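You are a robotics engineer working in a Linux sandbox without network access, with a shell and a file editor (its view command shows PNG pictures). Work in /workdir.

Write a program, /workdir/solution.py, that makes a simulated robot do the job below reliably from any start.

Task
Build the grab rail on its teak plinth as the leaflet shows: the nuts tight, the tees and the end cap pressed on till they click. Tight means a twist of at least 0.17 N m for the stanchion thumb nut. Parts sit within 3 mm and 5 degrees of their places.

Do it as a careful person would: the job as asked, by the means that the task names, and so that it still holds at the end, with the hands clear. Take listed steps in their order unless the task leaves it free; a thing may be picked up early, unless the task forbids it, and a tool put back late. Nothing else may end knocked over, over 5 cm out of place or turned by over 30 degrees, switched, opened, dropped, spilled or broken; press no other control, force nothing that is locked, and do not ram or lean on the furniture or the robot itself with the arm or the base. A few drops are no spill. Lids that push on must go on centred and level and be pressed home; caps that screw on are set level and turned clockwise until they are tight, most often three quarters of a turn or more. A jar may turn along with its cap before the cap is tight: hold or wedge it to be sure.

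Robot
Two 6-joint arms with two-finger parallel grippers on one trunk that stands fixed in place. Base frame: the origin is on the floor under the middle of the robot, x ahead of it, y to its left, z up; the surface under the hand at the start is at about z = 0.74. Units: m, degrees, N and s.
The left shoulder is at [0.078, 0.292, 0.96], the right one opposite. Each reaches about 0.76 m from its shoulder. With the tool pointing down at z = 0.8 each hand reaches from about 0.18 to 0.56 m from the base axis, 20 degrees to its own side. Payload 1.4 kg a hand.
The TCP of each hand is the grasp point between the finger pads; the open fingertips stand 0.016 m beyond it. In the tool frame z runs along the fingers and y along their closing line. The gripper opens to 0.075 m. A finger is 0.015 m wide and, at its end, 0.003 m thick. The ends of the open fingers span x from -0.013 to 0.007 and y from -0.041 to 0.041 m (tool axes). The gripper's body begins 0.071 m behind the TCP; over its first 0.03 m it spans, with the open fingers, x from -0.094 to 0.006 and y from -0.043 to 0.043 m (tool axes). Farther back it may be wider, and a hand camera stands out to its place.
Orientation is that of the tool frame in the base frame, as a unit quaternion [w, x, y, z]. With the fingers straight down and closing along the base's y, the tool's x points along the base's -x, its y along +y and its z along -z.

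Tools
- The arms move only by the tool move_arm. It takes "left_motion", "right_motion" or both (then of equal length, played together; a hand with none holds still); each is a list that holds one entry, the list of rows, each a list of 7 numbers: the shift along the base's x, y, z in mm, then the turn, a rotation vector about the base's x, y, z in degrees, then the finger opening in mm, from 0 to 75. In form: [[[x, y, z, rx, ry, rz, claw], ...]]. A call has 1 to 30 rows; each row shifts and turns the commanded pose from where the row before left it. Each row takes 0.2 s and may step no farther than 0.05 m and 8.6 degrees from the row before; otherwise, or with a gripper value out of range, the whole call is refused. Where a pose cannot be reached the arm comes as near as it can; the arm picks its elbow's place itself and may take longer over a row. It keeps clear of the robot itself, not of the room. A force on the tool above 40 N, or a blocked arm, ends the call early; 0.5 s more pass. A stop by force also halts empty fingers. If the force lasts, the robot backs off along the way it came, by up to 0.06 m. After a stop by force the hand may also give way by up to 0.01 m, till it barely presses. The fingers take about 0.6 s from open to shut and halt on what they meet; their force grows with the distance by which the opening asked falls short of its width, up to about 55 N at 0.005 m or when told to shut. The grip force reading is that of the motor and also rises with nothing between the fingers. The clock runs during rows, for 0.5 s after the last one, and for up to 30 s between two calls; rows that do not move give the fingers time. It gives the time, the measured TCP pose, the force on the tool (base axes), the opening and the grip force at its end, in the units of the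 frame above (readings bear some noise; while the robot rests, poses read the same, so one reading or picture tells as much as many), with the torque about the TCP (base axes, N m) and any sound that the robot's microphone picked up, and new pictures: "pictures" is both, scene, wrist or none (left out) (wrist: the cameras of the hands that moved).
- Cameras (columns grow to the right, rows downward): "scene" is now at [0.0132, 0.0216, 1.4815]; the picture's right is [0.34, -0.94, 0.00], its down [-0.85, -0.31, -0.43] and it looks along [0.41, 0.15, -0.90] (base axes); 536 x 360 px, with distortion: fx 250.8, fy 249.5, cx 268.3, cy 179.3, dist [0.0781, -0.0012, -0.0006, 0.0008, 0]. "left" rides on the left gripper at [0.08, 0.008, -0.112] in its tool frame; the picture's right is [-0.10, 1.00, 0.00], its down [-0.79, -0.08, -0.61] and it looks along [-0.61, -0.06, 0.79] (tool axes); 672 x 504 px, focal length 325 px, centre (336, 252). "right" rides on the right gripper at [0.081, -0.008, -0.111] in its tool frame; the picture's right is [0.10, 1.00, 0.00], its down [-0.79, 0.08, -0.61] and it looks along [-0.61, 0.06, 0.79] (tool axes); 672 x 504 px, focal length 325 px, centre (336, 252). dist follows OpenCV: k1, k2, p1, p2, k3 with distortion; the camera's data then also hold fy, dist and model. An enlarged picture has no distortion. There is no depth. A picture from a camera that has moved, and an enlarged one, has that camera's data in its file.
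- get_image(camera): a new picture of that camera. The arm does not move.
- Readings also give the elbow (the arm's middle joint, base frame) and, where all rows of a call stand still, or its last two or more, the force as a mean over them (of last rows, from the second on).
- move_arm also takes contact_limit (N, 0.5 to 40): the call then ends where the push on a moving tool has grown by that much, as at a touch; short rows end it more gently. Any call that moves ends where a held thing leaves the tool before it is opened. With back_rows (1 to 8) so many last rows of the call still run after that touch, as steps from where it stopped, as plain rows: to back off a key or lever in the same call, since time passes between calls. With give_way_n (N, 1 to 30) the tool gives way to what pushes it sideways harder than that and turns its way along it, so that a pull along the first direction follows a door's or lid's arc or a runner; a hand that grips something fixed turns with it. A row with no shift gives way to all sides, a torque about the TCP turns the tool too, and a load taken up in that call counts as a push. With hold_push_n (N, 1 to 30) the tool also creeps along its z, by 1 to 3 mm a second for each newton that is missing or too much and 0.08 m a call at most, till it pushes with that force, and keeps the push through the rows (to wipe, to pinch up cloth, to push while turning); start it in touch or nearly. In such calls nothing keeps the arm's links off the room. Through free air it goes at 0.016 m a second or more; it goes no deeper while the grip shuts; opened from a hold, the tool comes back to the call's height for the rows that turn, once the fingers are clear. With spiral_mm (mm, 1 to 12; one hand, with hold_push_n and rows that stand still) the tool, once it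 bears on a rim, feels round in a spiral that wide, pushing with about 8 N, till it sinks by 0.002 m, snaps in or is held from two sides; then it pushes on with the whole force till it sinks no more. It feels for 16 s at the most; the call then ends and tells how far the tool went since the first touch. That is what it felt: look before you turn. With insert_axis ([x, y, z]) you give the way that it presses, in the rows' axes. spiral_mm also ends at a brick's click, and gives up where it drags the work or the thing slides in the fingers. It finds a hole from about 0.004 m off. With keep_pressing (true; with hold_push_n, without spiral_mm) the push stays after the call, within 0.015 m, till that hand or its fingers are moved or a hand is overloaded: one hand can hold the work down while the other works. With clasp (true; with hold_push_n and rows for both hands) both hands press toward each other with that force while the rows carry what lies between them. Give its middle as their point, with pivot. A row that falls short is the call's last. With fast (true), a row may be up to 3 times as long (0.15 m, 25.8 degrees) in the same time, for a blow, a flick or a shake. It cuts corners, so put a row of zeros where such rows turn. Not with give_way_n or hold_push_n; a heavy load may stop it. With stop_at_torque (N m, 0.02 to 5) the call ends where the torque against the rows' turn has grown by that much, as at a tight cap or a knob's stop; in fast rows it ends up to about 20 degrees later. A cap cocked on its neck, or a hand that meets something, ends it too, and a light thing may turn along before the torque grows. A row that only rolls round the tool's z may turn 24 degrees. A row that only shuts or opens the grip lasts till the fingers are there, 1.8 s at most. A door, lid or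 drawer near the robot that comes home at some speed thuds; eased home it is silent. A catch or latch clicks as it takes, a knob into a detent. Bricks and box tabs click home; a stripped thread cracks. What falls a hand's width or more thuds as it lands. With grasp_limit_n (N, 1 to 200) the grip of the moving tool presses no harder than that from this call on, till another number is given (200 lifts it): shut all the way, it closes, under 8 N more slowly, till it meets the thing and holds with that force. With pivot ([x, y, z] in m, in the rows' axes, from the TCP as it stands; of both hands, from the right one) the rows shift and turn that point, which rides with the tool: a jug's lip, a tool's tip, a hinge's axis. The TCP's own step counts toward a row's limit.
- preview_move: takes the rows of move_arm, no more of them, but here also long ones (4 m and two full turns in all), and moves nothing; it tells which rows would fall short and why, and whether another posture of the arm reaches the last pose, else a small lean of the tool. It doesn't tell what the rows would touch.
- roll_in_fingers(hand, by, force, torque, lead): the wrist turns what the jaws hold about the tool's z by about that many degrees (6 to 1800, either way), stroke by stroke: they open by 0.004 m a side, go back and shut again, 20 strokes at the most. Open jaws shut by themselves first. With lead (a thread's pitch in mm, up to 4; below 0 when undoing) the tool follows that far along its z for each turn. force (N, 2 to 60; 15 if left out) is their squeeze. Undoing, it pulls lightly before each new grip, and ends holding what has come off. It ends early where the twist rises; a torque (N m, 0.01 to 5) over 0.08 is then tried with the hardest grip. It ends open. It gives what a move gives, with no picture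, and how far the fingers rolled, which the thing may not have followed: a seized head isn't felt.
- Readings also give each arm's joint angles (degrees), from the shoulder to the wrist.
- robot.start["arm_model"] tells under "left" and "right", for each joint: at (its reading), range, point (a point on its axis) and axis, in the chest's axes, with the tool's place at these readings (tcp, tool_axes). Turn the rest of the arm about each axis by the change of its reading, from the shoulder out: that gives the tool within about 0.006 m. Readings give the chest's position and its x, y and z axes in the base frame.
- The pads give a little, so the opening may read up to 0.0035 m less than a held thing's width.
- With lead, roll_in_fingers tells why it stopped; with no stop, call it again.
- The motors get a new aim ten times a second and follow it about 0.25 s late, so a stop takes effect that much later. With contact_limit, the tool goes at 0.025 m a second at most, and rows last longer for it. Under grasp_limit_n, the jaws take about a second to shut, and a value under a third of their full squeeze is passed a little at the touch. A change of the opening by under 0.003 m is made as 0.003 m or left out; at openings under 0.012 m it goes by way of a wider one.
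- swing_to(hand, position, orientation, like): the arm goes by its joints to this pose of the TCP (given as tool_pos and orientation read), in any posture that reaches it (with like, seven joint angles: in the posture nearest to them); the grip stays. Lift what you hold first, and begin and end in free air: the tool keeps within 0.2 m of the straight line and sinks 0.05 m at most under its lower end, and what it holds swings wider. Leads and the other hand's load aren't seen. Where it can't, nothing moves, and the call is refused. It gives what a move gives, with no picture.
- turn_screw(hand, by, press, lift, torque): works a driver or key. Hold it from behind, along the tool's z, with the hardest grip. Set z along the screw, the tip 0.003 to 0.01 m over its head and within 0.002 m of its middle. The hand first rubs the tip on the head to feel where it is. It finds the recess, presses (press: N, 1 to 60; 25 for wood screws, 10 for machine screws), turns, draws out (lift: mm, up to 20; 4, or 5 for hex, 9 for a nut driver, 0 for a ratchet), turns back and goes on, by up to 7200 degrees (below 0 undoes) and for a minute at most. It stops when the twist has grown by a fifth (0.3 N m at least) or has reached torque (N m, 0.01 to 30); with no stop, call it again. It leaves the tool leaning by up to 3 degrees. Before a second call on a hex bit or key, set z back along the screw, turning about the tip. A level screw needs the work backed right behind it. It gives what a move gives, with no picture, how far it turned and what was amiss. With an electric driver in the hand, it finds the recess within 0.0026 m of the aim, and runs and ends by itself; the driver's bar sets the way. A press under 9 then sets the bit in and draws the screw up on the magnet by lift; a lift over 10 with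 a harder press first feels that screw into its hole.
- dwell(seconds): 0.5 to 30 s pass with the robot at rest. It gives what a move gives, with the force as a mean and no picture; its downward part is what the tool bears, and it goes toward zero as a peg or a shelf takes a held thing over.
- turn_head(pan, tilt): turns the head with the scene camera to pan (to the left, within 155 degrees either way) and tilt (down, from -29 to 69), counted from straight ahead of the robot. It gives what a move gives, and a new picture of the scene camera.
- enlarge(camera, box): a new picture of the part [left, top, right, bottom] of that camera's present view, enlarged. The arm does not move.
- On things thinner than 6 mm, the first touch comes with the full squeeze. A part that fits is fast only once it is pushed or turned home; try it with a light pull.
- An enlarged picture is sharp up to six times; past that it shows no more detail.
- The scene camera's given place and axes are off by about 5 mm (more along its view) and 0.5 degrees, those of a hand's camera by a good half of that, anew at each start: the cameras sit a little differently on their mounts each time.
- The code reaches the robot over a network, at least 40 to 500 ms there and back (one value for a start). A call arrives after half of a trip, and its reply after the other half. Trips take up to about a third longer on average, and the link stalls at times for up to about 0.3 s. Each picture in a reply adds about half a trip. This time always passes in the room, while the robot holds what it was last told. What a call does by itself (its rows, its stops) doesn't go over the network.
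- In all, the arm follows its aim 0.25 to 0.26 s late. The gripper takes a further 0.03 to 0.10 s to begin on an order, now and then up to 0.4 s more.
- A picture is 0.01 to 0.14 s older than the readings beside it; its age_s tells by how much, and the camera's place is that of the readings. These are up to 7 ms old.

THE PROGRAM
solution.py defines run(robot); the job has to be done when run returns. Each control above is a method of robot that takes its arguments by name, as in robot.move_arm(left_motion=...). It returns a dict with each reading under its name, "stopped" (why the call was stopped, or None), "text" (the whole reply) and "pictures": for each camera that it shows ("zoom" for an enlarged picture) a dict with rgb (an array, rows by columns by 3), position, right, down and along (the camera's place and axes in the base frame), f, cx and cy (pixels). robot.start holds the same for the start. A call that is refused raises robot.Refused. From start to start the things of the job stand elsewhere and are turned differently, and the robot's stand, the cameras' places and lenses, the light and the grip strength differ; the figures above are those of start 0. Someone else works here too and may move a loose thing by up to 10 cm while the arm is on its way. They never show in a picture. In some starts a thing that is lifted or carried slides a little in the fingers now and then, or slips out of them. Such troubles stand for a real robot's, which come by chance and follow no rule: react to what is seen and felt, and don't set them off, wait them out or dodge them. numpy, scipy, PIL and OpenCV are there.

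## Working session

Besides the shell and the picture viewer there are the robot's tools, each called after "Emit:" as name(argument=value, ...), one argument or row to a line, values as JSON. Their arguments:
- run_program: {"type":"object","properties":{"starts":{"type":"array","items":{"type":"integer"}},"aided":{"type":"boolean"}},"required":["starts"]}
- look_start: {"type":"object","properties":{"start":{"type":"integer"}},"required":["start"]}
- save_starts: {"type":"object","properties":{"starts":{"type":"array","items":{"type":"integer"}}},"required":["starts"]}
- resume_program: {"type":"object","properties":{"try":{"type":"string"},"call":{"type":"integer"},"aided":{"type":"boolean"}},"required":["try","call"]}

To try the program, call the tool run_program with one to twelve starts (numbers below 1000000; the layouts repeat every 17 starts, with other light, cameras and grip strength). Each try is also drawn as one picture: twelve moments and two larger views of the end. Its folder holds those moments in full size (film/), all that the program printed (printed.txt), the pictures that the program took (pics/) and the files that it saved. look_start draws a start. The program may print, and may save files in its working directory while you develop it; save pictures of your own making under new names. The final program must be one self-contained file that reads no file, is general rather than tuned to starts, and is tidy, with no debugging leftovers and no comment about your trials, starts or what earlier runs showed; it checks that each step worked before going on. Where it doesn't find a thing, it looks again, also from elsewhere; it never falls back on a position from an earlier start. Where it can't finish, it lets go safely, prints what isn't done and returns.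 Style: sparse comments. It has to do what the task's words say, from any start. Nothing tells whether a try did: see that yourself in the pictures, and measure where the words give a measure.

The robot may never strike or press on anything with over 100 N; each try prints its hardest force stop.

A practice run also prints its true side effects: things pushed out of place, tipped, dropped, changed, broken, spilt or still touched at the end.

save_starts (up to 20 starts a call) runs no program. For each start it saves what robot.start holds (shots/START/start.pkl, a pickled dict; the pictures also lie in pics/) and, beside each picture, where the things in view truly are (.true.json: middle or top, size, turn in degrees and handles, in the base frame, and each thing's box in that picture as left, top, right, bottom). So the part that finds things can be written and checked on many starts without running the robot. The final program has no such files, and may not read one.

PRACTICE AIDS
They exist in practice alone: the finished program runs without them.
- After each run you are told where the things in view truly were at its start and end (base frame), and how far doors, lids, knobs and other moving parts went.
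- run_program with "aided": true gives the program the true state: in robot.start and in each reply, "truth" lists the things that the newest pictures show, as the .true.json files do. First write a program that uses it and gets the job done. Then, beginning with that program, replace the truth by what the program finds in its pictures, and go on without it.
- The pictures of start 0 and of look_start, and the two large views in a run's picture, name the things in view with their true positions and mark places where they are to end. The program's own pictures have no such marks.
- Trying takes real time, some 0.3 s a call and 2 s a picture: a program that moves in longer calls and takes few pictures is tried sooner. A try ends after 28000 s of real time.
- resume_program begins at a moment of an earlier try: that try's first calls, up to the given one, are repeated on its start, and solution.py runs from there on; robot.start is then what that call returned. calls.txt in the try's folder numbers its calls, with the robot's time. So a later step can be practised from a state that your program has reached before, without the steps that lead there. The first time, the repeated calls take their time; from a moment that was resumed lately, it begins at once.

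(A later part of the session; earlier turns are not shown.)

View /workdir/pics/m.png

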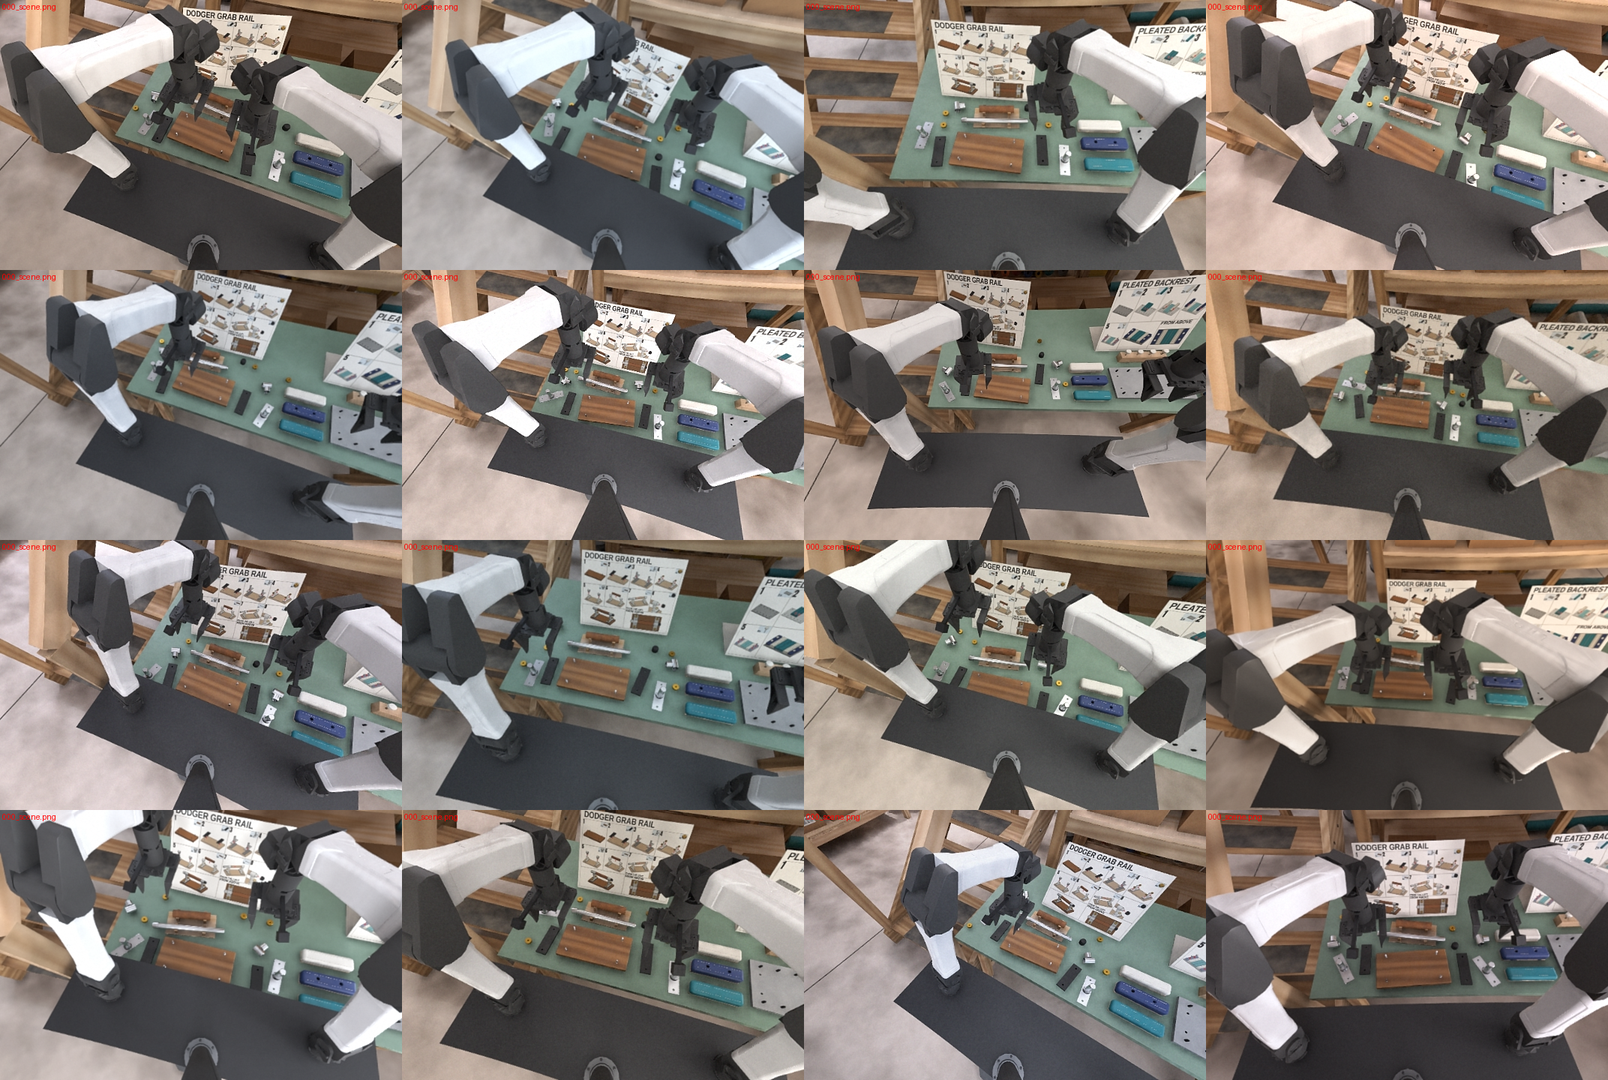

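```bash
cd /workdir; cat > solution.py <<'EOF'
import numpy as np, json, pickle, os, time
def run(robot):
    log=[]
    print(os.getcwd(), os.cpu_count(), os.listdir('.'))
    def mv(rows,**k):
        t=time.time()
        r=robot.move_arm(left_motion=[rows],**k)
        d={a:b for a,b in r.items() if a not in('pictures','truth')}
        log.append((rows,k,d))
        print(np.sum(rows,0)[:6], r['time'], r['left_tool_pos'], r['left_orientation'], r['left_joint angles'], r['left_ft_force'], round(time.time()-t,2))
        return r
    r=mv([[4,5,-12,0,0,0,75]]*10)
    print(r.keys())
    for i in range(2): mv([[0,0,0,0,0,0,75]])
    for ax in range(3):
        for sg in (1,-1):
            for i in range(10):
                row=[0,0,0,0,0,0,75]; row[ax]=sg*1.0
                mv([row])
    pickle.dump(log,open('log.pkl','wb'))
EOF
```

```text
(no output)
```

Emit:
run_program(
  starts=[1],
)

```text
start 1: the program ran to its end; ended at 70 s after 63 calls; force stops 0; side effects: none; picture: runs/006_start1/film.png
truly, at the start (base frame, m): teak plinth middle [0.355, 0.025, 0.763], turned -90.0 degrees; stanchion pad middle [0.345, 0.222, 0.744], turned -91.0 degrees; rail stanchion middle [0.341, 0.292, 0.773], turned -84.0 degrees; stanchion pad middle [0.324, -0.204, 0.744], turned -103.0 degrees; rail stanchion middle [0.338, -0.282, 0.773], turned -93.0 degrees; leather grip middle [0.532, 0.015, 0.769], turned 176.0 degrees; grab rail tube middle [0.475, 0.027, 0.764], turned 176.0 degrees; tee fitting middle [0.57, 0.338, 0.755], turned 41.0 degrees; tee fitting middle [0.445, -0.162, 0.755], turned -105.0 degrees; stanchion thumb nut middle [0.445, 0.344, 0.747], turned -58.0 degrees; stanchion thumb nut middle [0.653, 0.214, 0.747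], turned -174.0 degrees; stanchion thumb nut middle [0.565, -0.311, 0.747], turned 158.0 degrees; stanchion thumb nut middle [0.548, -0.124, 0.747], turned -65.0 degrees; rail end cap middle [0.442, -0.264, 0.753], turned 65.0 degrees; tube rest middle [0.504, 0.017, 0.755], turned -94.0 degrees; teal vinyl pleat middle [0.29, -0.418, 0.756], turned 0.0 degrees
truly, at the end (base frame, m): teak plinth middle [0.355, 0.025, 0.763], turned -90.0 degrees; stanchion pad middle [0.345, 0.222, 0.744], turned -91.0 degrees; rail stanchion middle [0.341, 0.292, 0.773], turned -84.0 degrees; stanchion pad middle [0.324, -0.204, 0.744], turned -103.0 degrees; rail stanchion middle [0.338, -0.282, 0.773], turned -93.0 degrees; leather grip middle [0.532, 0.015, 0.769], turned 176.0 degrees; grab rail tube middle [0.475, 0.027, 0.764], turned 176.0 degrees; tee fitting middle [0.57, 0.338, 0.755], turned 41.0 degrees; tee fitting middle [0.445, -0.162, 0.755], turned -105.0 degrees; stanchion thumb nut middle [0.445, 0.344, 0.747], turned -58.0 degrees; stanchion thumb nut middle [0.653, 0.214, 0.747], turned -174.0 degrees; stanchion thumb nut middle [0.565, -0.311, 0.747], turned 158.0 degrees; stanchion thumb nut middle [0.548, -0.124, 0.747], turned -65.0 degrees; rail end cap middle [0.442, -0.264, 0.753], turned 65.0 degrees; tube rest middle [0.504, 0.017, 0.755], turned -94.0 degrees; teal vinyl pleat middle [0.29, -0.418, 0.756], turned 0.0 degrees
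.8] [-0.5, -0.5, -2.1] 0.49
[0. 0. 1. 0. 0. 0.] 52.6 [0.3374, 0.2026, 0.8738] [-0.001, 0.004, 1.0, 0.005] [17.1, 18.5, 0.0, 107.7, 54.0, 90.5, 16.8] [-2.3, 1.2, -1.6] 0.52
[0. 0. 1. 0. 0. 0.] 53.7 [0.3381, 0.2024, 0.8749] [0.0, 0.004, 1.0, 0.004] [17.2, 18.5, 0.0, 107.4, 54.3, 90.5, 16.8] [0.0, 0.4, -0.5] 0.51
[0. 0. 1. 0. 0. 0.] 54.8 [0.3376, 0.2024, 0.8755] [-0.001, 0.004, 1.0, 0.005] [17.2, 18.5, 0.0, 107.3, 54.5, 90.5, 16.8] [0.1, 1.1, -1.2] 0.5
[0. 0. 1. 0. 0. 0.] 55.8 [0.338, 0.202, 0.8764] [-0.001, 0.004, 1.0, 0.005] [17.2, 18.5, 0.0, 107.1, 54.6, 90.5, 16.8] [-0.9, 0.6, -1.6] 0.68
[0. 0. 1. 0. 0. 0.] 56.9 [0.3375, 0.2019, 0.8767] [-0.002, 0.004, 1.0, 0.005] [17.3, 18.4, 0.0, 107.1, 54.8, 90.5, 16.9] [0.7, 0.4, -2.0] 0.48
[0. 0. 1. 0. 0. 0.] 57.9 [0.3377, 0.202, 0.8779] [-0.002, 0.004, 1.0, 0.005] [17.2, 18.3, 0.0, 106.9, 55.1, 90.5, 16.9] [0.5, 0.5, -1.6] 0.46
[0. 0. 1. 0. 0. 0.] 59.0 [0.3378, 0.2017, 0.8782] [-0.002, 0.004, 1.0, 0.005] [17.3, 18.3, 0.0, 106.9, 55.2, 90.5, 16.9] [-0.1, -0.4, -1.5] 0.51
[ 0.  0. -1.  0.  0.  0.] 60.1 [0.3379, 0.2016, 0.8783] [-0.002, 0.004, 1.0, 0.005] [17.3, 18.3, 0.0, 106.8, 55.2, 90.5, 16.9] [-0.6, 0.5, -2.3] 0.7
[ 0.  0. -1.  0.  0.  0.] 61.2 [0.3382, 0.2019, 0.8782] [-0.001, 0.003, 1.0, 0.005] [17.2, 18.3, 0.0, 106.8, 55.1, 90.5, 16.9] [0.3, 0.0, -0.6] 0.71
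[ 0.  0. -1.  0.  0.  0.] 62.3 [0.3385, 0.2018, 0.8782] [0.0, 0.003, 1.0, 0.004] [17.2, 18.3, 0.0, 106.9, 55.0, 90.5, 16.9] [0.5, 0.8, -0.5] 0.48
[ 0.  0. -1.  0.  0.  0.] 63.3 [0.3387, 0.2015, 0.8783] [0.0, 0.003, 1.0, 0.004] [17.3, 18.3, 0.0, 106.9, 55.0, 90.5, 16.9] [2.0, -0.3, -0.8] 0.45
[ 0.  0. -1.  0.  0.  0.] 64.4 [0.3385, 0.2015, 0.8783] [0.0, 0.003, 1.0, 0.004] [17.3, 18.3, 0.0, 106.8, 55.0, 90.5, 16.9] [1.8, -0.6, -1.0] 0.43
[ 0.  0. -1.  0.  0.  0.] 65.5 [0.3388, 0.2014, 0.8782] [0.001, 0.003, 1.0, 0.004] [17.3, 18.3, 0.0, 106.9, 54.9, 90.5, 16.9] [1.5, 0.0, 0.4] 0.45
[ 0.  0. -1.  0.  0.  0.] 66.5 [0.3393, 0.2013, 0.878] [0.002, 0.003, 1.0, 0.005] [17.3, 18.3, 0.0, 106.9, 54.7, 90.5, 16.9] [2.4, -0.5, 0.1] 0.62
[ 0.  0. -1.  0.  0.  0.] 67.6 [0.3402, 0.2008, 0.8776] [0.003, 0.004, 1.0, 0.003] [17.3, 18.3, 0.0, 106.9, 54.4, 90.5, 16.9] [1.3, -0.8, 0.7] 0.44
[ 0.  0. -1.  0.  0.  0.] 68.7 [0.3405, 0.201, 0.8775] [0.004, 0.004, 1.0, 0.003] [17.3, 18.3, 0.0, 106.9, 54.4, 90.5, 16.9] [1.8, -0.4, 0.2] 0.44
[ 0.  0. -1.  0.  0.  0.] 69.8 [0.3411, 0.2006, 0.877] [0.006, 0.003, 1.0, 0.003] [17.3, 18.3, 0.0, 107.0, 54.1, 90.5, 16.9] [0.6, -0.3, 1.1] 0.46
```

```bash
cd /workdir; d=$(ls -d runs/* | tail -1); ls $d; cat $d/printed.txt
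```

```text
calls.txt
film
film.png
log.pkl
pics
printed.txt
solution.py
/workdir/runs/006_start1 2 ['.link', 'solution.py', 'printed.txt', 'pics']
[  40   50 -120    0    0    0] 2.7 [0.341, 0.1976, 0.8797] [0.011, 0.001, 1.0, 0.002] [17.8, 17.7, 0.0, 107.1, 54.0, 90.5, 17.7] [0.4, -0.7, 1.7] 1.24
dict_keys(['stopped', 'text', 'time', 'left_tool_pos', 'left_orientation', 'left_ft_force', 'left_ft_torque', 'left_width', 'left_gripper_force', 'left_joint angles', 'left_elbow', 'right_tool_pos', 'right_orientation', 'right_ft_force', 'right_ft_torque', 'right_width', 'right_gripper_force', 'right_joint angles', 'right_elbow', "left joints allow a turn about the tool's z of", 'chest position', 'chest axes', 'head pan, tilt', 'pictures'])
[0 0 0 0 0 0] 3.9 [0.3412, 0.1986, 0.8796] [0.011, 0.001, 1.0, 0.002] [17.6, 17.7, 0.0, 107.1, 54.0, 90.6, 17.5] [-1.1, -0.5, 1.6] 0.47
[0 0 0 0 0 0] 4.9 [0.3412, 0.1987, 0.8795] [0.011, 0.001, 1.0, 0.002] [17.6, 17.7, 0.0, 107.1, 54.0, 90.6, 17.5] [-0.2, -1.2, 1.2] 0.47
[1. 0. 0. 0. 0. 0.] 6.0 [0.3409, 0.1987, 0.8786] [0.011, 0.001, 1.0, 0.002] [17.6, 17.9, 0.0, 107.1, 53.9, 90.6, 17.5] [-1.5, -0.7, 0.1] 0.47
[1. 0. 0. 0. 0. 0.] 7.0 [0.3408, 0.1989, 0.8777] [0.009, 0.001, 1.0, 0.003] [17.6, 18.0, 0.0, 107.2, 53.9, 90.5, 17.5] [-0.8, -0.2, 1.2] 0.69
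[1. 0. 0. 0. 0. 0.] 8.2 [0.3406, 0.1998, 0.8767] [0.006, 0.001, 1.0, 0.003] [17.4, 18.3, 0.0, 107.1, 54.0, 90.6, 17.3] [-5.1, 0.9, 0.3] 0.55
[1. 0. 0. 0. 0. 0.] 9.2 [0.3412, 0.2, 0.8763] [0.006, 0.001, 1.0, 0.003] [17.4, 18.5, 0.0, 107.0, 54.0, 90.6, 17.3] [-3.6, 0.2, -0.6] 0.44
[1. 0. 0. 0. 0. 0.] 10.3 [0.3425, 0.1995, 0.876] [0.006, 0.001, 1.0, 0.003] [17.4, 18.7, 0.0, 106.7, 54.0, 90.6, 17.2] [-4.4, 0.6, -1.4] 0.46
[1. 0. 0. 0. 0. 0.] 11.3 [0.3433, 0.1998, 0.8758] [0.006, 0.002, 1.0, 0.003] [17.3, 18.9, 0.0, 106.5, 54.0, 90.6, 17.1] [-3.9, 0.1, 0.2] 0.48
[1. 0. 0. 0. 0. 0.] 12.4 [0.3446, 0.1999, 0.8757] [0.007, 0.002, 1.0, 0.003] [17.2, 19.1, 0.0, 106.3, 54.0, 90.6, 17.1] [-4.5, 0.1, -0.7] 0.67
[1. 0. 0. 0. 0. 0.] 13.5 [0.3459, 0.1999, 0.8756] [0.007, 0.002, 1.0, 0.003] [17.2, 19.3, 0.0, 106.1, 54.0, 90.6, 17.0] [-3.9, 0.4, -1.2] 0.47
[1. 0. 0. 0. 0. 0.] 14.7 [0.3473, 0.1997, 0.8755] [0.008, 0.002, 1.0, 0.003] [17.1, 19.5, 0.0, 105.8, 54.0, 90.6, 17.0] [-3.7, 0.5, -0.8] 0.57
[1. 0. 0. 0. 0. 0.] 15.9 [0.3477, 0.1993, 0.8756] [0.008, 0.001, 1.0, 0.003] [17.1, 19.6, 0.0, 105.6, 54.0, 90.5, 17.0] [-4.8, 1.3, -1.4] 0.54
[-1.  0.  0.  0.  0.  0.] 16.9 [0.3487, 0.1994, 0.8762] [0.01, 0.002, 1.0, 0.002] [17.1, 19.6, 0.0, 105.4, 54.0, 90.5, 17.0] [-1.6, 0.7, 0.6] 0.5
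[-1.  0.  0.  0.  0.  0.] 18.0 [0.3486, 0.1992, 0.8762] [0.01, 0.002, 1.0, 0.002] [17.2, 19.6, 0.0, 105.4, 54.0, 90.5, 17.0] [-1.7, -0.2, 0.1] 0.71
[-1.  0.  0.  0.  0.  0.] 19.1 [0.3487, 0.1992, 0.8763] [0.01, 0.002, 1.0, 0.002] [17.1, 19.6, 0.0, 105.4, 54.0, 90.5, 17.0] [0.4, -0.4, -1.1] 0.47
[-1.  0.  0.  0.  0.  0.] 20.2 [0.3478, 0.1988, 0.8756] [0.009, 0.002, 1.0, 0.003] [17.2, 19.5, 0.0, 105.6, 54.0, 90.5, 17.0] [3.7, -1.7, 0.7] 0.47
[-1.  0.  0.  0.  0.  0.] 21.3 [0.3468, 0.1995, 0.8755] [0.007, 0.002, 1.0, 0.002] [17.2, 19.5, 0.0, 105.7, 54.0, 90.5, 17.0] [2.6, -0.8, -0.1] 0.51
[-1.  0.  0.  0.  0.  0.] 22.4 [0.3453, 0.1996, 0.8746] [0.005, 0.003, 1.0, 0.003] [17.3, 19.5, 0.0, 106.0, 54.0, 90.5, 17.0] [4.1, -0.9, -0.4] 0.47
[-1.  0.  0.  0.  0.  0.] 23.5 [0.3435, 0.2001, 0.8735] [0.003, 0.002, 1.0, 0.004] [17.3, 19.5, 0.0, 106.3, 54.0, 90.5, 17.0] [3.6, -1.3, 0.3] 0.7
[-1.  0.  0.  0.  0.  0.] 24.6 [0.3424, 0.2002, 0.8736] [0.002, 0.002, 1.0, 0.004] [17.3, 19.3, 0.0, 106.6, 54.0, 90.5, 17.0] [3.5, -0.8, -0.6] 0.44
[-1.  0.  0.  0.  0.  0.] 25.6 [0.3407, 0.2002, 0.8735] [0.001, 0.003, 1.0, 0.004] [17.4, 19.1, 0.0, 106.9, 54.0, 90.5, 17.0] [2.9, -0.2, 0.3] 0.46
[-1.  0.  0.  0.  0.  0.] 26.7 [0.3399, 0.2004, 0.8734] [0.001, 0.004, 1.0, 0.004] [17.4, 19.0, 0.0, 107.1, 54.0, 90.5, 17.0] [3.4, -1.4, -0.1] 0.43
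[0. 1. 0. 0. 0. 0.] 27.8 [0.3396, 0.2011, 0.8732] [0.0, 0.003, 1.0, 0.005] [17.3, 19.0, 0.0, 107.1, 54.0, 90.5, 17.0] [2.9, -1.3, -0.3] 0.43
[0. 1. 0. 0. 0. 0.] 28.8 [0.3393, 0.2021, 0.8731] [0.0, 0.002, 1.0, 0.005] [17.1, 18.9, 0.0, 107.3, 54.0, 90.5, 17.0] [4.4, -1.1, 0.0] 0.64
[0. 1. 0. 0. 0. 0.] 29.9 [0.3388, 0.2024, 0.8728] [0.0, 0.002, 1.0, 0.005] [17.1, 18.7, 0.0, 107.6, 53.9, 90.5, 16.9] [3.3, -1.8, -0.5] 0.45
[0. 1. 0. 0. 0. 0.] 31.0 [0.3388, 0.2033, 0.8732] [0.0, 0.002, 1.0, 0.005] [17.0, 18.7, 0.0, 107.6, 53.9, 90.5, 16.8] [2.6, -1.9, 0.3] 0.45
[0. 1. 0. 0. 0. 0.] 32.1 [0.3389, 0.204, 0.8729] [0.0, 0.002, 1.0, 0.005] [16.9, 18.7, 0.0, 107.6, 53.9, 90.5, 16.7] [2.7, -1.6, -1.0] 0.48
[0. 1. 0. 0. 0. 0.] 33.1 [0.3391, 0.205, 0.873] [0.0, 0.001, 1.0, 0.005] [16.7, 18.7, 0.0, 107.6, 53.9, 90.5, 16.5] [4.2, -1.6, -0.3] 0.45
[0. 1. 0. 0. 0. 0.] 34.2 [0.3394, 0.2058, 0.8728] [0.0, 0.001, 1.0, 0.005] [16.5, 18.7, 0.0, 107.6, 53.9, 90.5, 16.4] [3.6, -1.8, 0.5] 0.66
[0. 1. 0. 0. 0. 0.] 35.2 [0.3396, 0.2068, 0.8727] [-0.001, 0.001, 1.0, 0.005] [16.3, 18.7, 0.0, 107.6, 53.9, 90.5, 16.3] [3.2, -1.9, 0.3] 0.43
[0. 1. 0. 0. 0. 0.] 36.4 [0.339, 0.2076, 0.8728] [0.0, 0.001, 1.0, 0.005] [16.2, 18.5, 0.0, 107.9, 53.8, 90.5, 16.2] [3.9, -2.1, 0.3] 0.46
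[0. 1. 0. 0. 0. 0.] 37.5 [0.3391, 0.2083, 0.8727] [-0.001, 0.001, 1.0, 0.005] [16.1, 18.5, 0.0, 107.9, 53.8, 90.5, 16.0] [3.5, -2.3, 0.5] 0.44
[ 0. -1.  0.  0.  0.  0.] 38.5 [0.3391, 0.2083, 0.8727] [-0.001, 0.001, 1.0, 0.005] [16.1, 18.5, 0.0, 107.9, 53.8, 90.5, 16.0] [2.6, -1.7, 0.1] 0.42
[ 0. -1.  0.  0.  0.  0.] 39.7 [0.339, 0.208, 0.8727] [-0.001, 0.001, 1.0, 0.005] [16.1, 18.5, 0.0, 107.9, 53.8, 90.5, 16.1] [2.3, -1.0, 0.1] 0.74
[ 0. -1.  0.  0.  0.  0.] 40.8 [0.3388, 0.2078, 0.8728] [0.0, 0.002, 1.0, 0.005] [16.3, 18.5, 0.0, 107.9, 53.8, 90.5, 16.1] [5.1, -1.4, -0.2] 0.52
[ 0. -1.  0.  0.  0.  0.] 41.9 [0.3386, 0.2075, 0.8727] [-0.001, 0.002, 1.0, 0.005] [16.3, 18.5, 0.0, 107.9, 53.8, 90.5, 16.1] [1.7, -0.5, 0.3] 0.49
[ 0. -1.  0.  0.  0.  0.] 42.9 [0.3385, 0.2069, 0.8727] [-0.001, 0.003, 1.0, 0.005] [16.4, 18.5, 0.0, 107.9, 53.8, 90.5, 16.1] [1.5, -0.2, 0.3] 0.49
[ 0. -1.  0.  0.  0.  0.] 44.0 [0.3384, 0.2066, 0.8727] [-0.001, 0.003, 1.0, 0.005] [16.5, 18.5, 0.0, 107.9, 53.8, 90.5, 16.2] [1.6, 0.6, 0.0] 0.44
[ 0. -1.  0.  0.  0.  0.] 45.0 [0.3379, 0.2054, 0.8727] [-0.001, 0.003, 1.0, 0.005] [16.7, 18.5, 0.0, 107.9, 53.8, 90.5, 16.4] [0.6, -0.3, -0.4] 0.63
[ 0. -1.  0.  0.  0.  0.] 46.1 [0.3377, 0.2046, 0.8729] [-0.001, 0.003, 1.0, 0.005] [16.8, 18.5, 0.0, 107.9, 53.8, 90.5, 16.5] [0.2, 0.4, -0.4] 0.45
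[ 0. -1.  0.  0.  0.  0.] 47.2 [0.3375, 0.2039, 0.8727] [-0.001, 0.003, 1.0, 0.005] [17.0, 18.5, 0.0, 107.9, 53.8, 90.5, 16.6] [-0.1, 0.7, -0.9] 0.44
[ 0. -1.  0.  0.  0.  0.] 48.2 [0.3372, 0.2029, 0.8728] [0.0, 0.004, 1.0, 0.005] [17.1, 18.5, 0.0, 107.9, 53.8, 90.5, 16.7] [-0.5, 0.5, -0.3] 0.45
[0. 0. 1. 0. 0. 0.] 49.4 [0.3372, 0.2029, 0.8729] [-0.001, 0.004, 1.0, 0.005] [17.1, 18.5, 0.0, 107.9, 53.8, 90.5, 16.7] [-0.7, 0.7, -0.8] 0.45
[0. 0. 1. 0. 0. 0.] 50.4 [0.3371, 0.2028, 0.8731] [-0.001, 0.004, 1.0, 0.005] [17.1, 18.5, 0.0, 107.9, 53.9, 90.5, 16.8] [-0.4, 1.8, -1.9] 0.73
[0. 0. 1. 0. 0. 0.] 51.5 [0.3372, 0.2027, 0.8734] [-0.001, 0.004, 1.0, 0.005] [17.1, 18.5, 0.0, 107.8, 54.0, 90.5, 16.8] [-0.5, -0.5, -2.1] 0.49
[0. 0. 1. 0. 0. 0.] 52.6 [0.3374, 0.2026, 0.8738] [-0.001, 0.004, 1.0, 0.005] [17.1, 18.5, 0.0, 107.7, 54.0, 90.5, 16.8] [-2.3, 1.2, -1.6] 0.52
[0. 0. 1. 0. 0. 0.] 53.7 [0.3381, 0.2024, 0.8749] [0.0, 0.004, 1.0, 0.004] [17.2, 18.5, 0.0, 107.4, 54.3, 90.5, 16.8] [0.0, 0.4, -0.5] 0.51
[0. 0. 1. 0. 0. 0.] 54.8 [0.3376, 0.2024, 0.8755] [-0.001, 0.004, 1.0, 0.005] [17.2, 18.5, 0.0, 107.3, 54.5, 90.5, 16.8] [0.1, 1.1, -1.2] 0.5
[0. 0. 1. 0. 0. 0.] 55.8 [0.338, 0.202, 0.8764] [-0.001, 0.004, 1.0, 0.005] [17.2, 18.5, 0.0, 107.1, 54.6, 90.5, 16.8] [-0.9, 0.6, -1.6] 0.68
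[0. 0. 1. 0. 0. 0.] 56.9 [0.3375, 0.2019, 0.8767] [-0.002, 0.004, 1.0, 0.005] [17.3, 18.4, 0.0, 107.1, 54.8, 90.5, 16.9] [0.7, 0.4, -2.0] 0.48
[0. 0. 1. 0. 0. 0.] 57.9 [0.3377, 0.202, 0.8779] [-0.002, 0.004, 1.0, 0.005] [17.2, 18.3, 0.0, 106.9, 55.1, 90.5, 16.9] [0.5, 0.5, -1.6] 0.46
[0. 0. 1. 0. 0. 0.] 59.0 [0.3378, 0.2017, 0.8782] [-0.002, 0.004, 1.0, 0.005] [17.3, 18.3, 0.0, 106.9, 55.2, 90.5, 16.9] [-0.1, -0.4, -1.5] 0.51
[ 0.  0. -1.  0.  0.  0.] 60.1 [0.3379, 0.2016, 0.8783] [-0.002, 0.004, 1.0, 0.005] [17.3, 18.3, 0.0, 106.8, 55.2, 90.5, 16.9] [-0.6, 0.5, -2.3] 0.7
[ 0.  0. -1.  0.  0.  0.] 61.2 [0.3382, 0.2019, 0.8782] [-0.001, 0.003, 1.0, 0.005] [17.2, 18.3, 0.0, 106.8, 55.1, 90.5, 16.9] [0.3, 0.0, -0.6] 0.71
[ 0.  0. -1.  0.  0.  0.] 62.3 [0.3385, 0.2018, 0.8782] [0.0, 0.003, 1.0, 0.004] [17.2, 18.3, 0.0, 106.9, 55.0, 90.5, 16.9] [0.5, 0.8, -0.5] 0.48
[ 0.  0. -1.  0.  0.  0.] 63.3 [0.3387, 0.2015, 0.8783] [0.0, 0.003, 1.0, 0.004] [17.3, 18.3, 0.0, 106.9, 55.0, 90.5, 16.9] [2.0, -0.3, -0.8] 0.45
[ 0.  0. -1.  0.  0.  0.] 64.4 [0.3385, 0.2015, 0.8783] [0.0, 0.003, 1.0, 0.004] [17.3, 18.3, 0.0, 106.8, 55.0, 90.5, 16.9] [1.8, -0.6, -1.0] 0.43
[ 0.  0. -1.  0.  0.  0.] 65.5 [0.3388, 0.2014, 0.8782] [0.001, 0.003, 1.0, 0.004] [17.3, 18.3, 0.0, 106.9, 54.9, 90.5, 16.9] [1.5, 0.0, 0.4] 0.45
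[ 0.  0. -1.  0.  0.  0.] 66.5 [0.3393, 0.2013, 0.878] [0.002, 0.003, 1.0, 0.005] [17.3, 18.3, 0.0, 106.9, 54.7, 90.5, 16.9] [2.4, -0.5, 0.1] 0.62
[ 0.  0. -1.  0.  0.  0.] 67.6 [0.3402, 0.2008, 0.8776] [0.003, 0.004, 1.0, 0.003] [17.3, 18.3, 0.0, 106.9, 54.4, 90.5, 16.9] [1.3, -0.8, 0.7] 0.44
[ 0.  0. -1.  0.  0.  0.] 68.7 [0.3405, 0.201, 0.8775] [0.004, 0.004, 1.0, 0.003] [17.3, 18.3, 0.0, 106.9, 54.4, 90.5, 16.9] [1.8, -0.4, 0.2] 0.44
[ 0.  0. -1.  0.  0.  0.] 69.8 [0.3411, 0.2006, 0.877] [0.006, 0.003, 1.0, 0.003] [17.3, 18.3, 0.0, 107.0, 54.1, 90.5, 16.9] [0.6, -0.3, 1.1] 0.46
```

```bash
mkdir -p /workdir/dev; cd /workdir; cat > dev/kin0.py <<'EOF'
import numpy as np
from scipy.spatial.transform import Rotation as Rot
IDX=[0,1,3,4,5,6]
def rv(v): return Rot.from_rotvec(v).as_matrix()
def logr(R): return Rot.from_matrix(R).as_rotvec()
def quat(q): return Rot.from_quat([q[1],q[2],q[3],q[0]]).as_matrix()
class Kin:
    def __init__(s,m,chest=(0,0,0.96)):
        s.q0=np.radians(np.array(m['at'])[IDX]); s.pt=np.array(m['point'])[IDX]+chest
        s.ax=np.array(m['axis'])[IDX]; s.ax/=np.linalg.norm(s.ax,axis=1)[:,None]
        s.rng=np.radians(np.array(m['range'])[IDX]); s.p=np.array(m['tcp'])+chest
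        s.R=Rot.from_matrix(np.array(m['tool_axes']).T).as_matrix()
    def fk(s,q,jac=False):
        R=np.eye(3);t=np.zeros(3);A=[];P=[]
        for i in range(6):
            A.append(R@s.ax[i]);P.append(R@s.pt[i]+t)
            Ri=rv(s.ax[i]*(q[i]-s.q0[i])); t=t+R@(s.pt[i]-Ri@s.pt[i]); R=R@Ri
        p=R@s.p+t; Rt=R@s.R
        if not jac: return p,Rt
        A=np.array(A);P=np.array(P)
        return p,Rt,np.vstack([np.cross(A,p-P).T,A.T]),P
    def ik(s,p,R,q,n=30):
        q=np.array(q,float)
        for _ in range(n):
            pp,RR,J,_P=s.fk(q,True); e=np.r_[p-pp,logr(R@RR.T)]
            if np.abs(e).max()<1e-6: break
            d=np.linalg.solve(J.T@J+1e-6*np.eye(6),J.T@e); q+=d*min(1,0.4/np.abs(d).max())
        return q,np.linalg.norm(e[:3])
EOF
python3 - <<'EOF'
import sys,pickle; sys.path.insert(0,'dev')
from kin0 import *
np.set_printoptions(precision=2,suppress=True,linewidth=200)
st=pickle.load(open('shots/1/start.pkl','rb'))
K=Kin(st['arm_model']['left'])
print(np.round(K.fk(np.radians([0,0,90,90,90,0]),True)[3],4)*1000, K.fk(np.radians([0,0,90,90,90,0]))[0]*1000,K.fk(np.radians([0,0,90,90,90,0]))[1])
log=pickle.load(open('runs/006_start1/log.pkl','rb'))
p=np.array(st['left_tool_pos']);R=quat(st['left_orientation']);q=K.q0
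print(K.fk(q)[0]*1000,p*1000)
for rows,k,d in log:
    p=p+np.sum(rows,0)[:3]/1000
    q,_=K.ik(p,R,q)
    qm=np.radians(np.array(d['left_joint angles'])[IDX])
    q2,_=K.ik(np.array(d['left_tool_pos']),quat(d['left_orientation']),qm)
    print(np.sum(rows,0)[:3], np.degrees(q-qm), np.degrees(q2-qm), (K.fk(qm)[0]-d['left_tool_pos'])*1000)
EOF
```

```text
[[  60.   300.   919.1]
 [  80.   299.9  960. ]
 [  80.   300.  1224. ]
 [ 325.   299.9 1284. ]
 [ 364.5  300.  1210. ]
 [ 324.9  300.  1174.7]] [ 280.97  300.01 1043.71] [[-1. -0.  0.]
 [-0.  1. -0.]
 [-0. -0. -1.]]
[299.6 149.8 995. ] [299.6 149.8 995. ]
[  40   50 -120] [-0.43  0.63  0.44 -0.37 -0.22 -0.56] [ 0.    0.08 -0.1   0.08  0.1  -0.02] [-0.17 -0.27  0.04]
[0 0 0] [-0.23  0.63  0.44 -0.37 -0.32 -0.36] [ 0.03  0.07 -0.05  0.05  0.    0.01] [0.08 0.14 0.12]
[0 0 0] [-0.23  0.63  0.44 -0.37 -0.32 -0.36] [ 0.01  0.07 -0.03  0.03 -0.   -0.01] [0.08 0.04 0.22]
[1. 0. 0.] [-0.28  0.62  0.18 -0.21 -0.32 -0.41] [ 0.03 -0.12  0.17 -0.09  0.    0.  ] [ 0.51 -0.    0.08]
[1. 0. 0.] [-0.33  0.71 -0.18 -0.14 -0.22 -0.46] [ 0.02  0.05 -0.03  0.    0.14 -0.  ] [-0.17 -0.26  0.17]
[1. 0. 0.] [-0.18  0.6  -0.35 -0.17 -0.32 -0.31] [ 0.03  0.03 -0.01  0.02 -0.07  0.01] [0.21 0.33 0.11]
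[1. 0. 0.] [-0.23  0.6  -0.51 -0.1  -0.32 -0.36] [-0.03 -0.03  0.   -0.03 -0.07 -0.05] [-0.11  0.05 -0.12]
[1. 0. 0.] [-0.28  0.59 -0.47 -0.03 -0.32 -0.31] [-0.01  0.08 -0.04  0.01 -0.07  0.07] [-0.02  0.19  0.22]
[1. 0. 0.] [-0.22  0.58 -0.54  0.05 -0.32 -0.26] [ 0.01  0.03 -0.    0.02 -0.07 -0.02] [0.19 0.2  0.13]
[1. 0. 0.] [-0.17  0.57 -0.6   0.12 -0.32 -0.31] [ 0.05 -0.02 -0.01 -0.04 -0.03 -0.09] [-0.11  0.33 -0.07]
[1. 0. 0.] [-0.22  0.57 -0.67  0.19 -0.32 -0.26] [-0.02  0.04 -0.14  0.03 -0.03 -0.05] [-0.57  0.15 -0.28]
[1. 0. 0.] [-0.17  0.56 -0.64  0.27 -0.32 -0.3 ] [ 0.06  0.03 -0.09 -0.01 -0.   -0.07] [-0.41  0.43 -0.14]
[1. 0. 0.] [-0.22  0.65 -0.71  0.34 -0.22 -0.35] [ 0.09  0.02 -0.04  0.05  0.1   0.07] [ 0.07  0.25 -0.03]
[-1.  0.  0.] [-0.17  0.46 -0.24  0.27 -0.22 -0.3 ] [ 0.02 -0.06  0.09 -0.05  0.06 -0.12] [ 0.18 -0.19  0.05]
[-1.  0.  0.] [-0.22  0.27  0.03  0.19 -0.22 -0.26] [-0.04 -0.07  0.1  -0.06  0.06 -0.08] [ 0.11 -0.5   0.05]
[-1.  0.  0.] [-0.07  0.07  0.3   0.12 -0.22 -0.21] [ 0.05 -0.06  0.06 -0.03  0.06 -0.08] [ 0.18  0.01 -0.05]
[-1.  0.  0.] [-0.12 -0.02  0.36  0.05 -0.22 -0.16] [ 0.1   0.08  0.   -0.06  0.13  0.06] [-0.06  0.2   0.46]
[-1.  0.  0.] [-0.08 -0.21  0.53 -0.03 -0.22 -0.11] [-0.05  0.02  0.04  0.04 -0.04 -0.09] [ 0.38 -0.32  0.22]
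[-1.  0.  0.] [-0.13 -0.4   0.49 -0.1  -0.22 -0.06] [-0.06  0.03 -0.01  0.03 -0.   -0.11] [ 0.04 -0.41  0.1 ]
[-1.  0.  0.] [-0.08 -0.6   0.45 -0.17 -0.22 -0.01] [-0.04 -0.03  0.09 -0.05  0.04  0.02] [ 0.16 -0.38  0.19]
[-1.  0.  0.] [-0.03 -0.59  0.42 -0.24 -0.22  0.04] [-0.02  0.04 -0.04  0.02  0.01  0.05] [-0.12 -0.05  0.06]
[-1.  0.  0.] [-0.08 -0.58  0.38 -0.31 -0.22  0.09] [-0.04  0.03  0.    0.   -0.03  0.02] [ 0.01 -0.11  0.12]
[-1.  0.  0.] [-0.03 -0.67  0.44 -0.37 -0.22  0.14] [-0.01 -0.03  0.03 -0.08 -0.03 -0.08] [-0.16 -0.    0.04]
[0. 1. 0.] [-0.09 -0.73  0.52 -0.4  -0.22 -0.02] [ 0.01  0.01  0.05  0.01  0.05 -0.04] [ 0.31 -0.22  0.24]
[0. 1. 0.] [-0.05 -0.69  0.4  -0.42 -0.22 -0.18] [ 0.05  0.    0.03 -0.06  0.05 -0.08] [-0.02  0.06  0.16]
[0. 1. 0.] [-0.21 -0.55  0.18 -0.34 -0.22 -0.25] [ 0.03  0.11 -0.07 -0.07  0.05 -0.01] [-0.52  0.15  0.35]
[0. 1. 0.] [-0.28 -0.61  0.26 -0.36 -0.23 -0.31] [-0.02  0.02 -0.05 -0.    0.05 -0.05] [-0.35 -0.19 -0.05]
[0. 1. 0.] [-0.34 -0.67  0.34 -0.38 -0.23 -0.37] [-0.04  0.03  0.02 -0.08  0.05 -0.07] [-0.28 -0.33  0.25]
[0. 1. 0.] [-0.3  -0.73  0.41 -0.4  -0.23 -0.34] [-0.03 -0.01  0.04 -0.06  0.05  0.06] [-0.14 -0.2   0.15]
[0. 1. 0.] [-0.27 -0.78  0.49 -0.42 -0.23 -0.4 ] [ 0.03  0.02  0.05 -0.1   0.05  0.01] [-0.11  0.05  0.35]
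[0. 1. 0.] [-0.23 -0.84  0.57 -0.44 -0.23 -0.47] [ 0.04  0.11 -0.03 -0.01  0.02 -0.08] [0.01 0.1  0.45]
[0. 1. 0.] [-0.3  -0.69  0.34 -0.36 -0.23 -0.53] [ 0.06  0.04 -0.01 -0.07  0.05 -0.06] [-0.23  0.16  0.24]
[0. 1. 0.] [-0.36 -0.75  0.42 -0.38 -0.23 -0.49] [ 0.02  0.13 -0.08  0.02  0.02  0.  ] [-0.17  0.1   0.34]
[ 0. -1.  0.] [-0.2  -0.69  0.34 -0.36 -0.23 -0.33] [ 0.02  0.13 -0.08  0.02  0.02  0.  ] [-0.17  0.1   0.34]
[ 0. -1.  0.] [-0.03 -0.64  0.27 -0.34 -0.23 -0.27] [ 0.07  0.13 -0.08  0.02  0.02 -0.04] [-0.07  0.32  0.34]
[ 0. -1.  0.] [-0.07 -0.58  0.19 -0.32 -0.23 -0.1 ] [-0.05 -0.    0.05 -0.09  0.05 -0.09] [-0.19 -0.45  0.24]
[ 0. -1.  0.] [ 0.1  -0.53  0.11 -0.3  -0.23  0.06] [-0.01  0.08 -0.02  0.01  0.02 -0.04] [ 0.01 -0.15  0.34]
[ 0. -1.  0.] [ 0.16 -0.47  0.04 -0.28 -0.23  0.23] [ 0.01  0.1  -0.04  0.01  0.02 -0.04] [-0.05 -0.04  0.34]
[ 0. -1.  0.] [ 0.22 -0.41 -0.04 -0.26 -0.23  0.29] [-0.04  0.1  -0.04  0.01  0.02 -0.09] [-0.11 -0.3   0.34]
[ 0. -1.  0.] [ 0.19 -0.35 -0.12 -0.24 -0.22  0.25] [-0.02  0.07 -0.    0.01  0.02 -0.07] [ 0.06 -0.23  0.34]
[ 0. -1.  0.] [ 0.25 -0.29 -0.2  -0.22 -0.22  0.32] [ 0.02  0.07 -0.04  0.05  0.02 -0.03] [0.09 0.01 0.14]
[ 0. -1.  0.] [ 0.21 -0.23 -0.28 -0.2  -0.22  0.38] [-0.06  0.09 -0.02  0.01  0.02 -0.  ] [-0.04 -0.33  0.34]
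[ 0. -1.  0.] [ 0.27 -0.17 -0.36 -0.17 -0.22  0.44] [ 0.05 -0.02  0.07 -0.09  0.05 -0.01] [0.09 0.11 0.24]
[0. 0. 1.] [ 0.27 -0.26 -0.5   0.04 -0.22  0.44] [ 0.04  0.08 -0.05  0.06  0.02 -0.02] [0.09 0.11 0.14]
[0. 0. 1.] [ 0.27 -0.34 -0.63  0.16 -0.22  0.34] [ 0.06  0.05 -0.06 -0.    0.02 -0.1 ] [-0.21  0.25  0.01]
[0. 0. 1.] [ 0.27 -0.42 -0.67  0.27 -0.22  0.34] [ 0.07  0.05 -0.04 -0.03  0.02 -0.09] [-0.15  0.3   0.12]
[0. 0. 1.] [ 0.27 -0.5  -0.71  0.49 -0.22  0.34] [ 0.08  0.06 -0.05  0.07  0.02 -0.08] [0.21 0.23 0.05]
[0. 0. 1.] [ 0.17 -0.57 -0.54  0.41 -0.22  0.34] [-0.06 -0.02  0.06 -0.1  -0.06 -0.13] [-0.18 -0.2   0.17]
[0. 0. 1.] [ 0.17 -0.65 -0.58  0.42 -0.22  0.34] [-0.   -0.03  0.05 -0.04  0.02 -0.06] [ 0.07 -0.13  0.06]
[0. 0. 1.] [ 0.17 -0.73 -0.52  0.54 -0.22  0.34] [ 0.04 -0.01 -0.    0.09  0.02 -0.02] [ 0.39  0.05 -0.1 ]
[0. 0. 1.] [ 0.07 -0.7  -0.66  0.56 -0.22  0.24] [-0.03  0.08 -0.04  0.05 -0.02 -0.09] [ 0.06 -0.21  0.23]
[0. 0. 1.] [ 0.17 -0.68 -0.6   0.47 -0.22  0.24] [ 0.04  0.12 -0.04  0.02 -0.02 -0.12] [0.07 0.16 0.4 ]
[0. 0. 1.] [ 0.07 -0.75 -0.75  0.59 -0.22  0.24] [-0.01  0.13 -0.13 -0.01 -0.02 -0.07] [-0.6   0.1   0.17]
[ 0.  0. -1.] [ 0.07 -0.68 -0.5   0.37 -0.22  0.24] [-0.    0.15 -0.08  0.02 -0.02 -0.06] [-0.14  0.03  0.41]
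[ 0.  0. -1.] [ 0.17 -0.6  -0.36  0.26 -0.22  0.24] [ 0.03  0.09 -0.   -0.01  0.02 -0.01] [0.13 0.09 0.43]
[ 0.  0. -1.] [ 0.17 -0.53 -0.32  0.14 -0.22  0.24] [-0.    0.03 -0.04 -0.05 -0.06 -0.05] [-0.33  0.24  0.02]
[ 0.  0. -1.] [ 0.07 -0.45 -0.18 -0.08 -0.22  0.24] [-0.06  0.07 -0.13 -0.01 -0.06 -0.01] [-0.7   0.06 -0.08]
[ 0.  0. -1.] [ 0.07 -0.37  0.06 -0.29 -0.22  0.24] [-0.05  0.04  0.02 -0.02 -0.06  0.  ] [ 0.06 -0.12  0.26]
[ 0.  0. -1.] [ 0.07 -0.3   0.09 -0.41 -0.22  0.24] [-0.04  0.01 -0.03 -0.04 -0.03  0.02] [-0.4   0.03 -0.05]
[ 0.  0. -1.] [ 0.07 -0.22  0.23 -0.43 -0.22  0.24] [ 0.03  0.06 -0.07  0.07  0.12  0.08] [-0.1  -0.12  0.  ]
[ 0.  0. -1.] [ 0.07 -0.14  0.37 -0.34 -0.22  0.24] [-0.01  0.14 -0.11  0.14 -0.07 -0.08] [0.21 0.01 0.19]
[ 0.  0. -1.] [ 0.07 -0.06  0.5  -0.56 -0.22  0.24] [-0.05  0.09 -0.04  0.01 -0.04 -0.11] [-0.09 -0.19  0.29]
[ 0.  0. -1.] [ 0.07  0.03  0.54 -0.47 -0.22  0.24] [ 0.01  0.07 -0.03  0.01  0.03  0.06] [-0.05  0.    0.24]
```

```bash
cd /workdir; cat > dev/probe_base.py <<'EOF'
import numpy as np, pickle, time
from scipy.spatial.transform import Rotation as Rot
exec(open('/workdir/dev/kin0.py').read())
DOWN=np.diag([-1.,1,-1])
def ori(yaw=0,pitch=0,side=0):
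    return rv([0,0,np.radians(yaw)])@rv([np.radians(side),0,0])@rv([0,-np.radians(pitch),0])@DOWN
class P:
    def __init__(s,robot):
        s.r=robot; s.last=robot.start; s.log=[]
        s.K={h:Kin(robot.start['arm_model'][h]) for h in('left','right')}
        s.cmd={h:(np.array(robot.start[h+'_tool_pos']),quat(robot.start[h+'_orientation'])) for h in s.K}
        s.w={h:75 for h in s.K}
    def go(s,h,p,R,w=None,**k):
        p=np.array(p,float); p0,R0=s.cmd[h]; d=(p-p0)*1000; a=np.degrees(logr(R@R0.T))
        if w is not None: s.w[h]=w
        n=int(max(1,np.ceil(np.linalg.norm(d)/40),np.ceil(np.linalg.norm(a)/8)))
        rows=[list(map(float,np.r_[d/n,a/n,s.w[h]]))]*n
        r=s.r.move_arm(**{h+'_motion':[rows]},**k); s.cmd[h]=(p,R); s.last=r
        if r['stopped'] or 'out of reach' in r['text']: print('!!',h,p,r['stopped'],[l for l in r['text'].split('\n') if 'reach' in l])
        return r
    def keep(s,tag,r):
        s.log.append((tag,r)); return r
    def save(s): pickle.dump((s.r.start,s.log),open('log.pkl','wb'))
    def zoom(s,cam,pic,P,w,tag='z'):
        d=np.array(P)-pic['position']; z=d@pic['along']
        u=pic['cx']+pic['f']*(d@pic['right'])/z; v=pic['cy']+pic['f']*(d@pic['down'])/z; h=w/2*pic['f']/z
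        H,W=pic['rgb'].shape[:2]
        b=[max(0,int(u-h)),max(0,int(v-h*H/W)),min(W,int(u+h)),min(H,int(v+h*H/W))]
        return s.keep(tag,s.r.enlarge(camera=cam,box=b))
EOF
cat > solution.py <<'EOF'
exec(open('/workdir/dev/probe_base.py').read())
def run(robot):
    s=P(robot); t=time.time()
    c=np.array([t_['centre'] for t_ in robot.start['truth'] if t_['name']=='teak plinth'][0])
    s.go('right',[0.2,-0.45,0.98],ori(-30))
    s.go('left',[0.2,0.45,0.98],ori(30))
    r=s.keep('scene',robot.turn_head(pan=np.degrees(np.arctan2(c[1],c[0])),tilt=62))
    s.zoom('scene',r['pictures']['scene'],c,0.36,'scenez')
    rng=np.random.default_rng(0)
    for h,sg in(('left',1),('right',-1)):
        L=[(0,0,.96,0,0,0),(0.03,0,.9,0,0,0),(0.05,0.05,.93,-30,0,0),(0.03,-0.03,.93,20,0,0),(0,0.08,.95,-60,0,0),(0,0.08,.93,-90,0,0),(0,0.12,.93,-90,20,0),(0,0.05,.92,-90,-25,0),
           (0.0,0,.9,0,25,0),(0.05,0,.95,0,-20,0),(0.03,0.05,.92,0,0,-25),(0.03,0,.92,0,0,15),(0.03,0,.9,0,0,0),(0.04,0,.9,0,0,0),(0.03,0.01,.9,0,0,0),(0.03,0.0,.89,0,0,0)]
        for dx,dy,z,ya,pi,si in L:
            s.go(h,[c[0]+dx,c[1]+sg*dy,z],ori(sg*ya,pi,sg*si))
            r=s.keep(h,robot.get_image(camera=h))
        s.go(h,[0.3,sg*0.2,0.98],ori(0))
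        s.go(h,[0.2,sg*0.45,0.98],ori(sg*30))
    print(time.time()-t, r['text'], r.keys())
    s.save()
EOF
```

```text
(no output)
```

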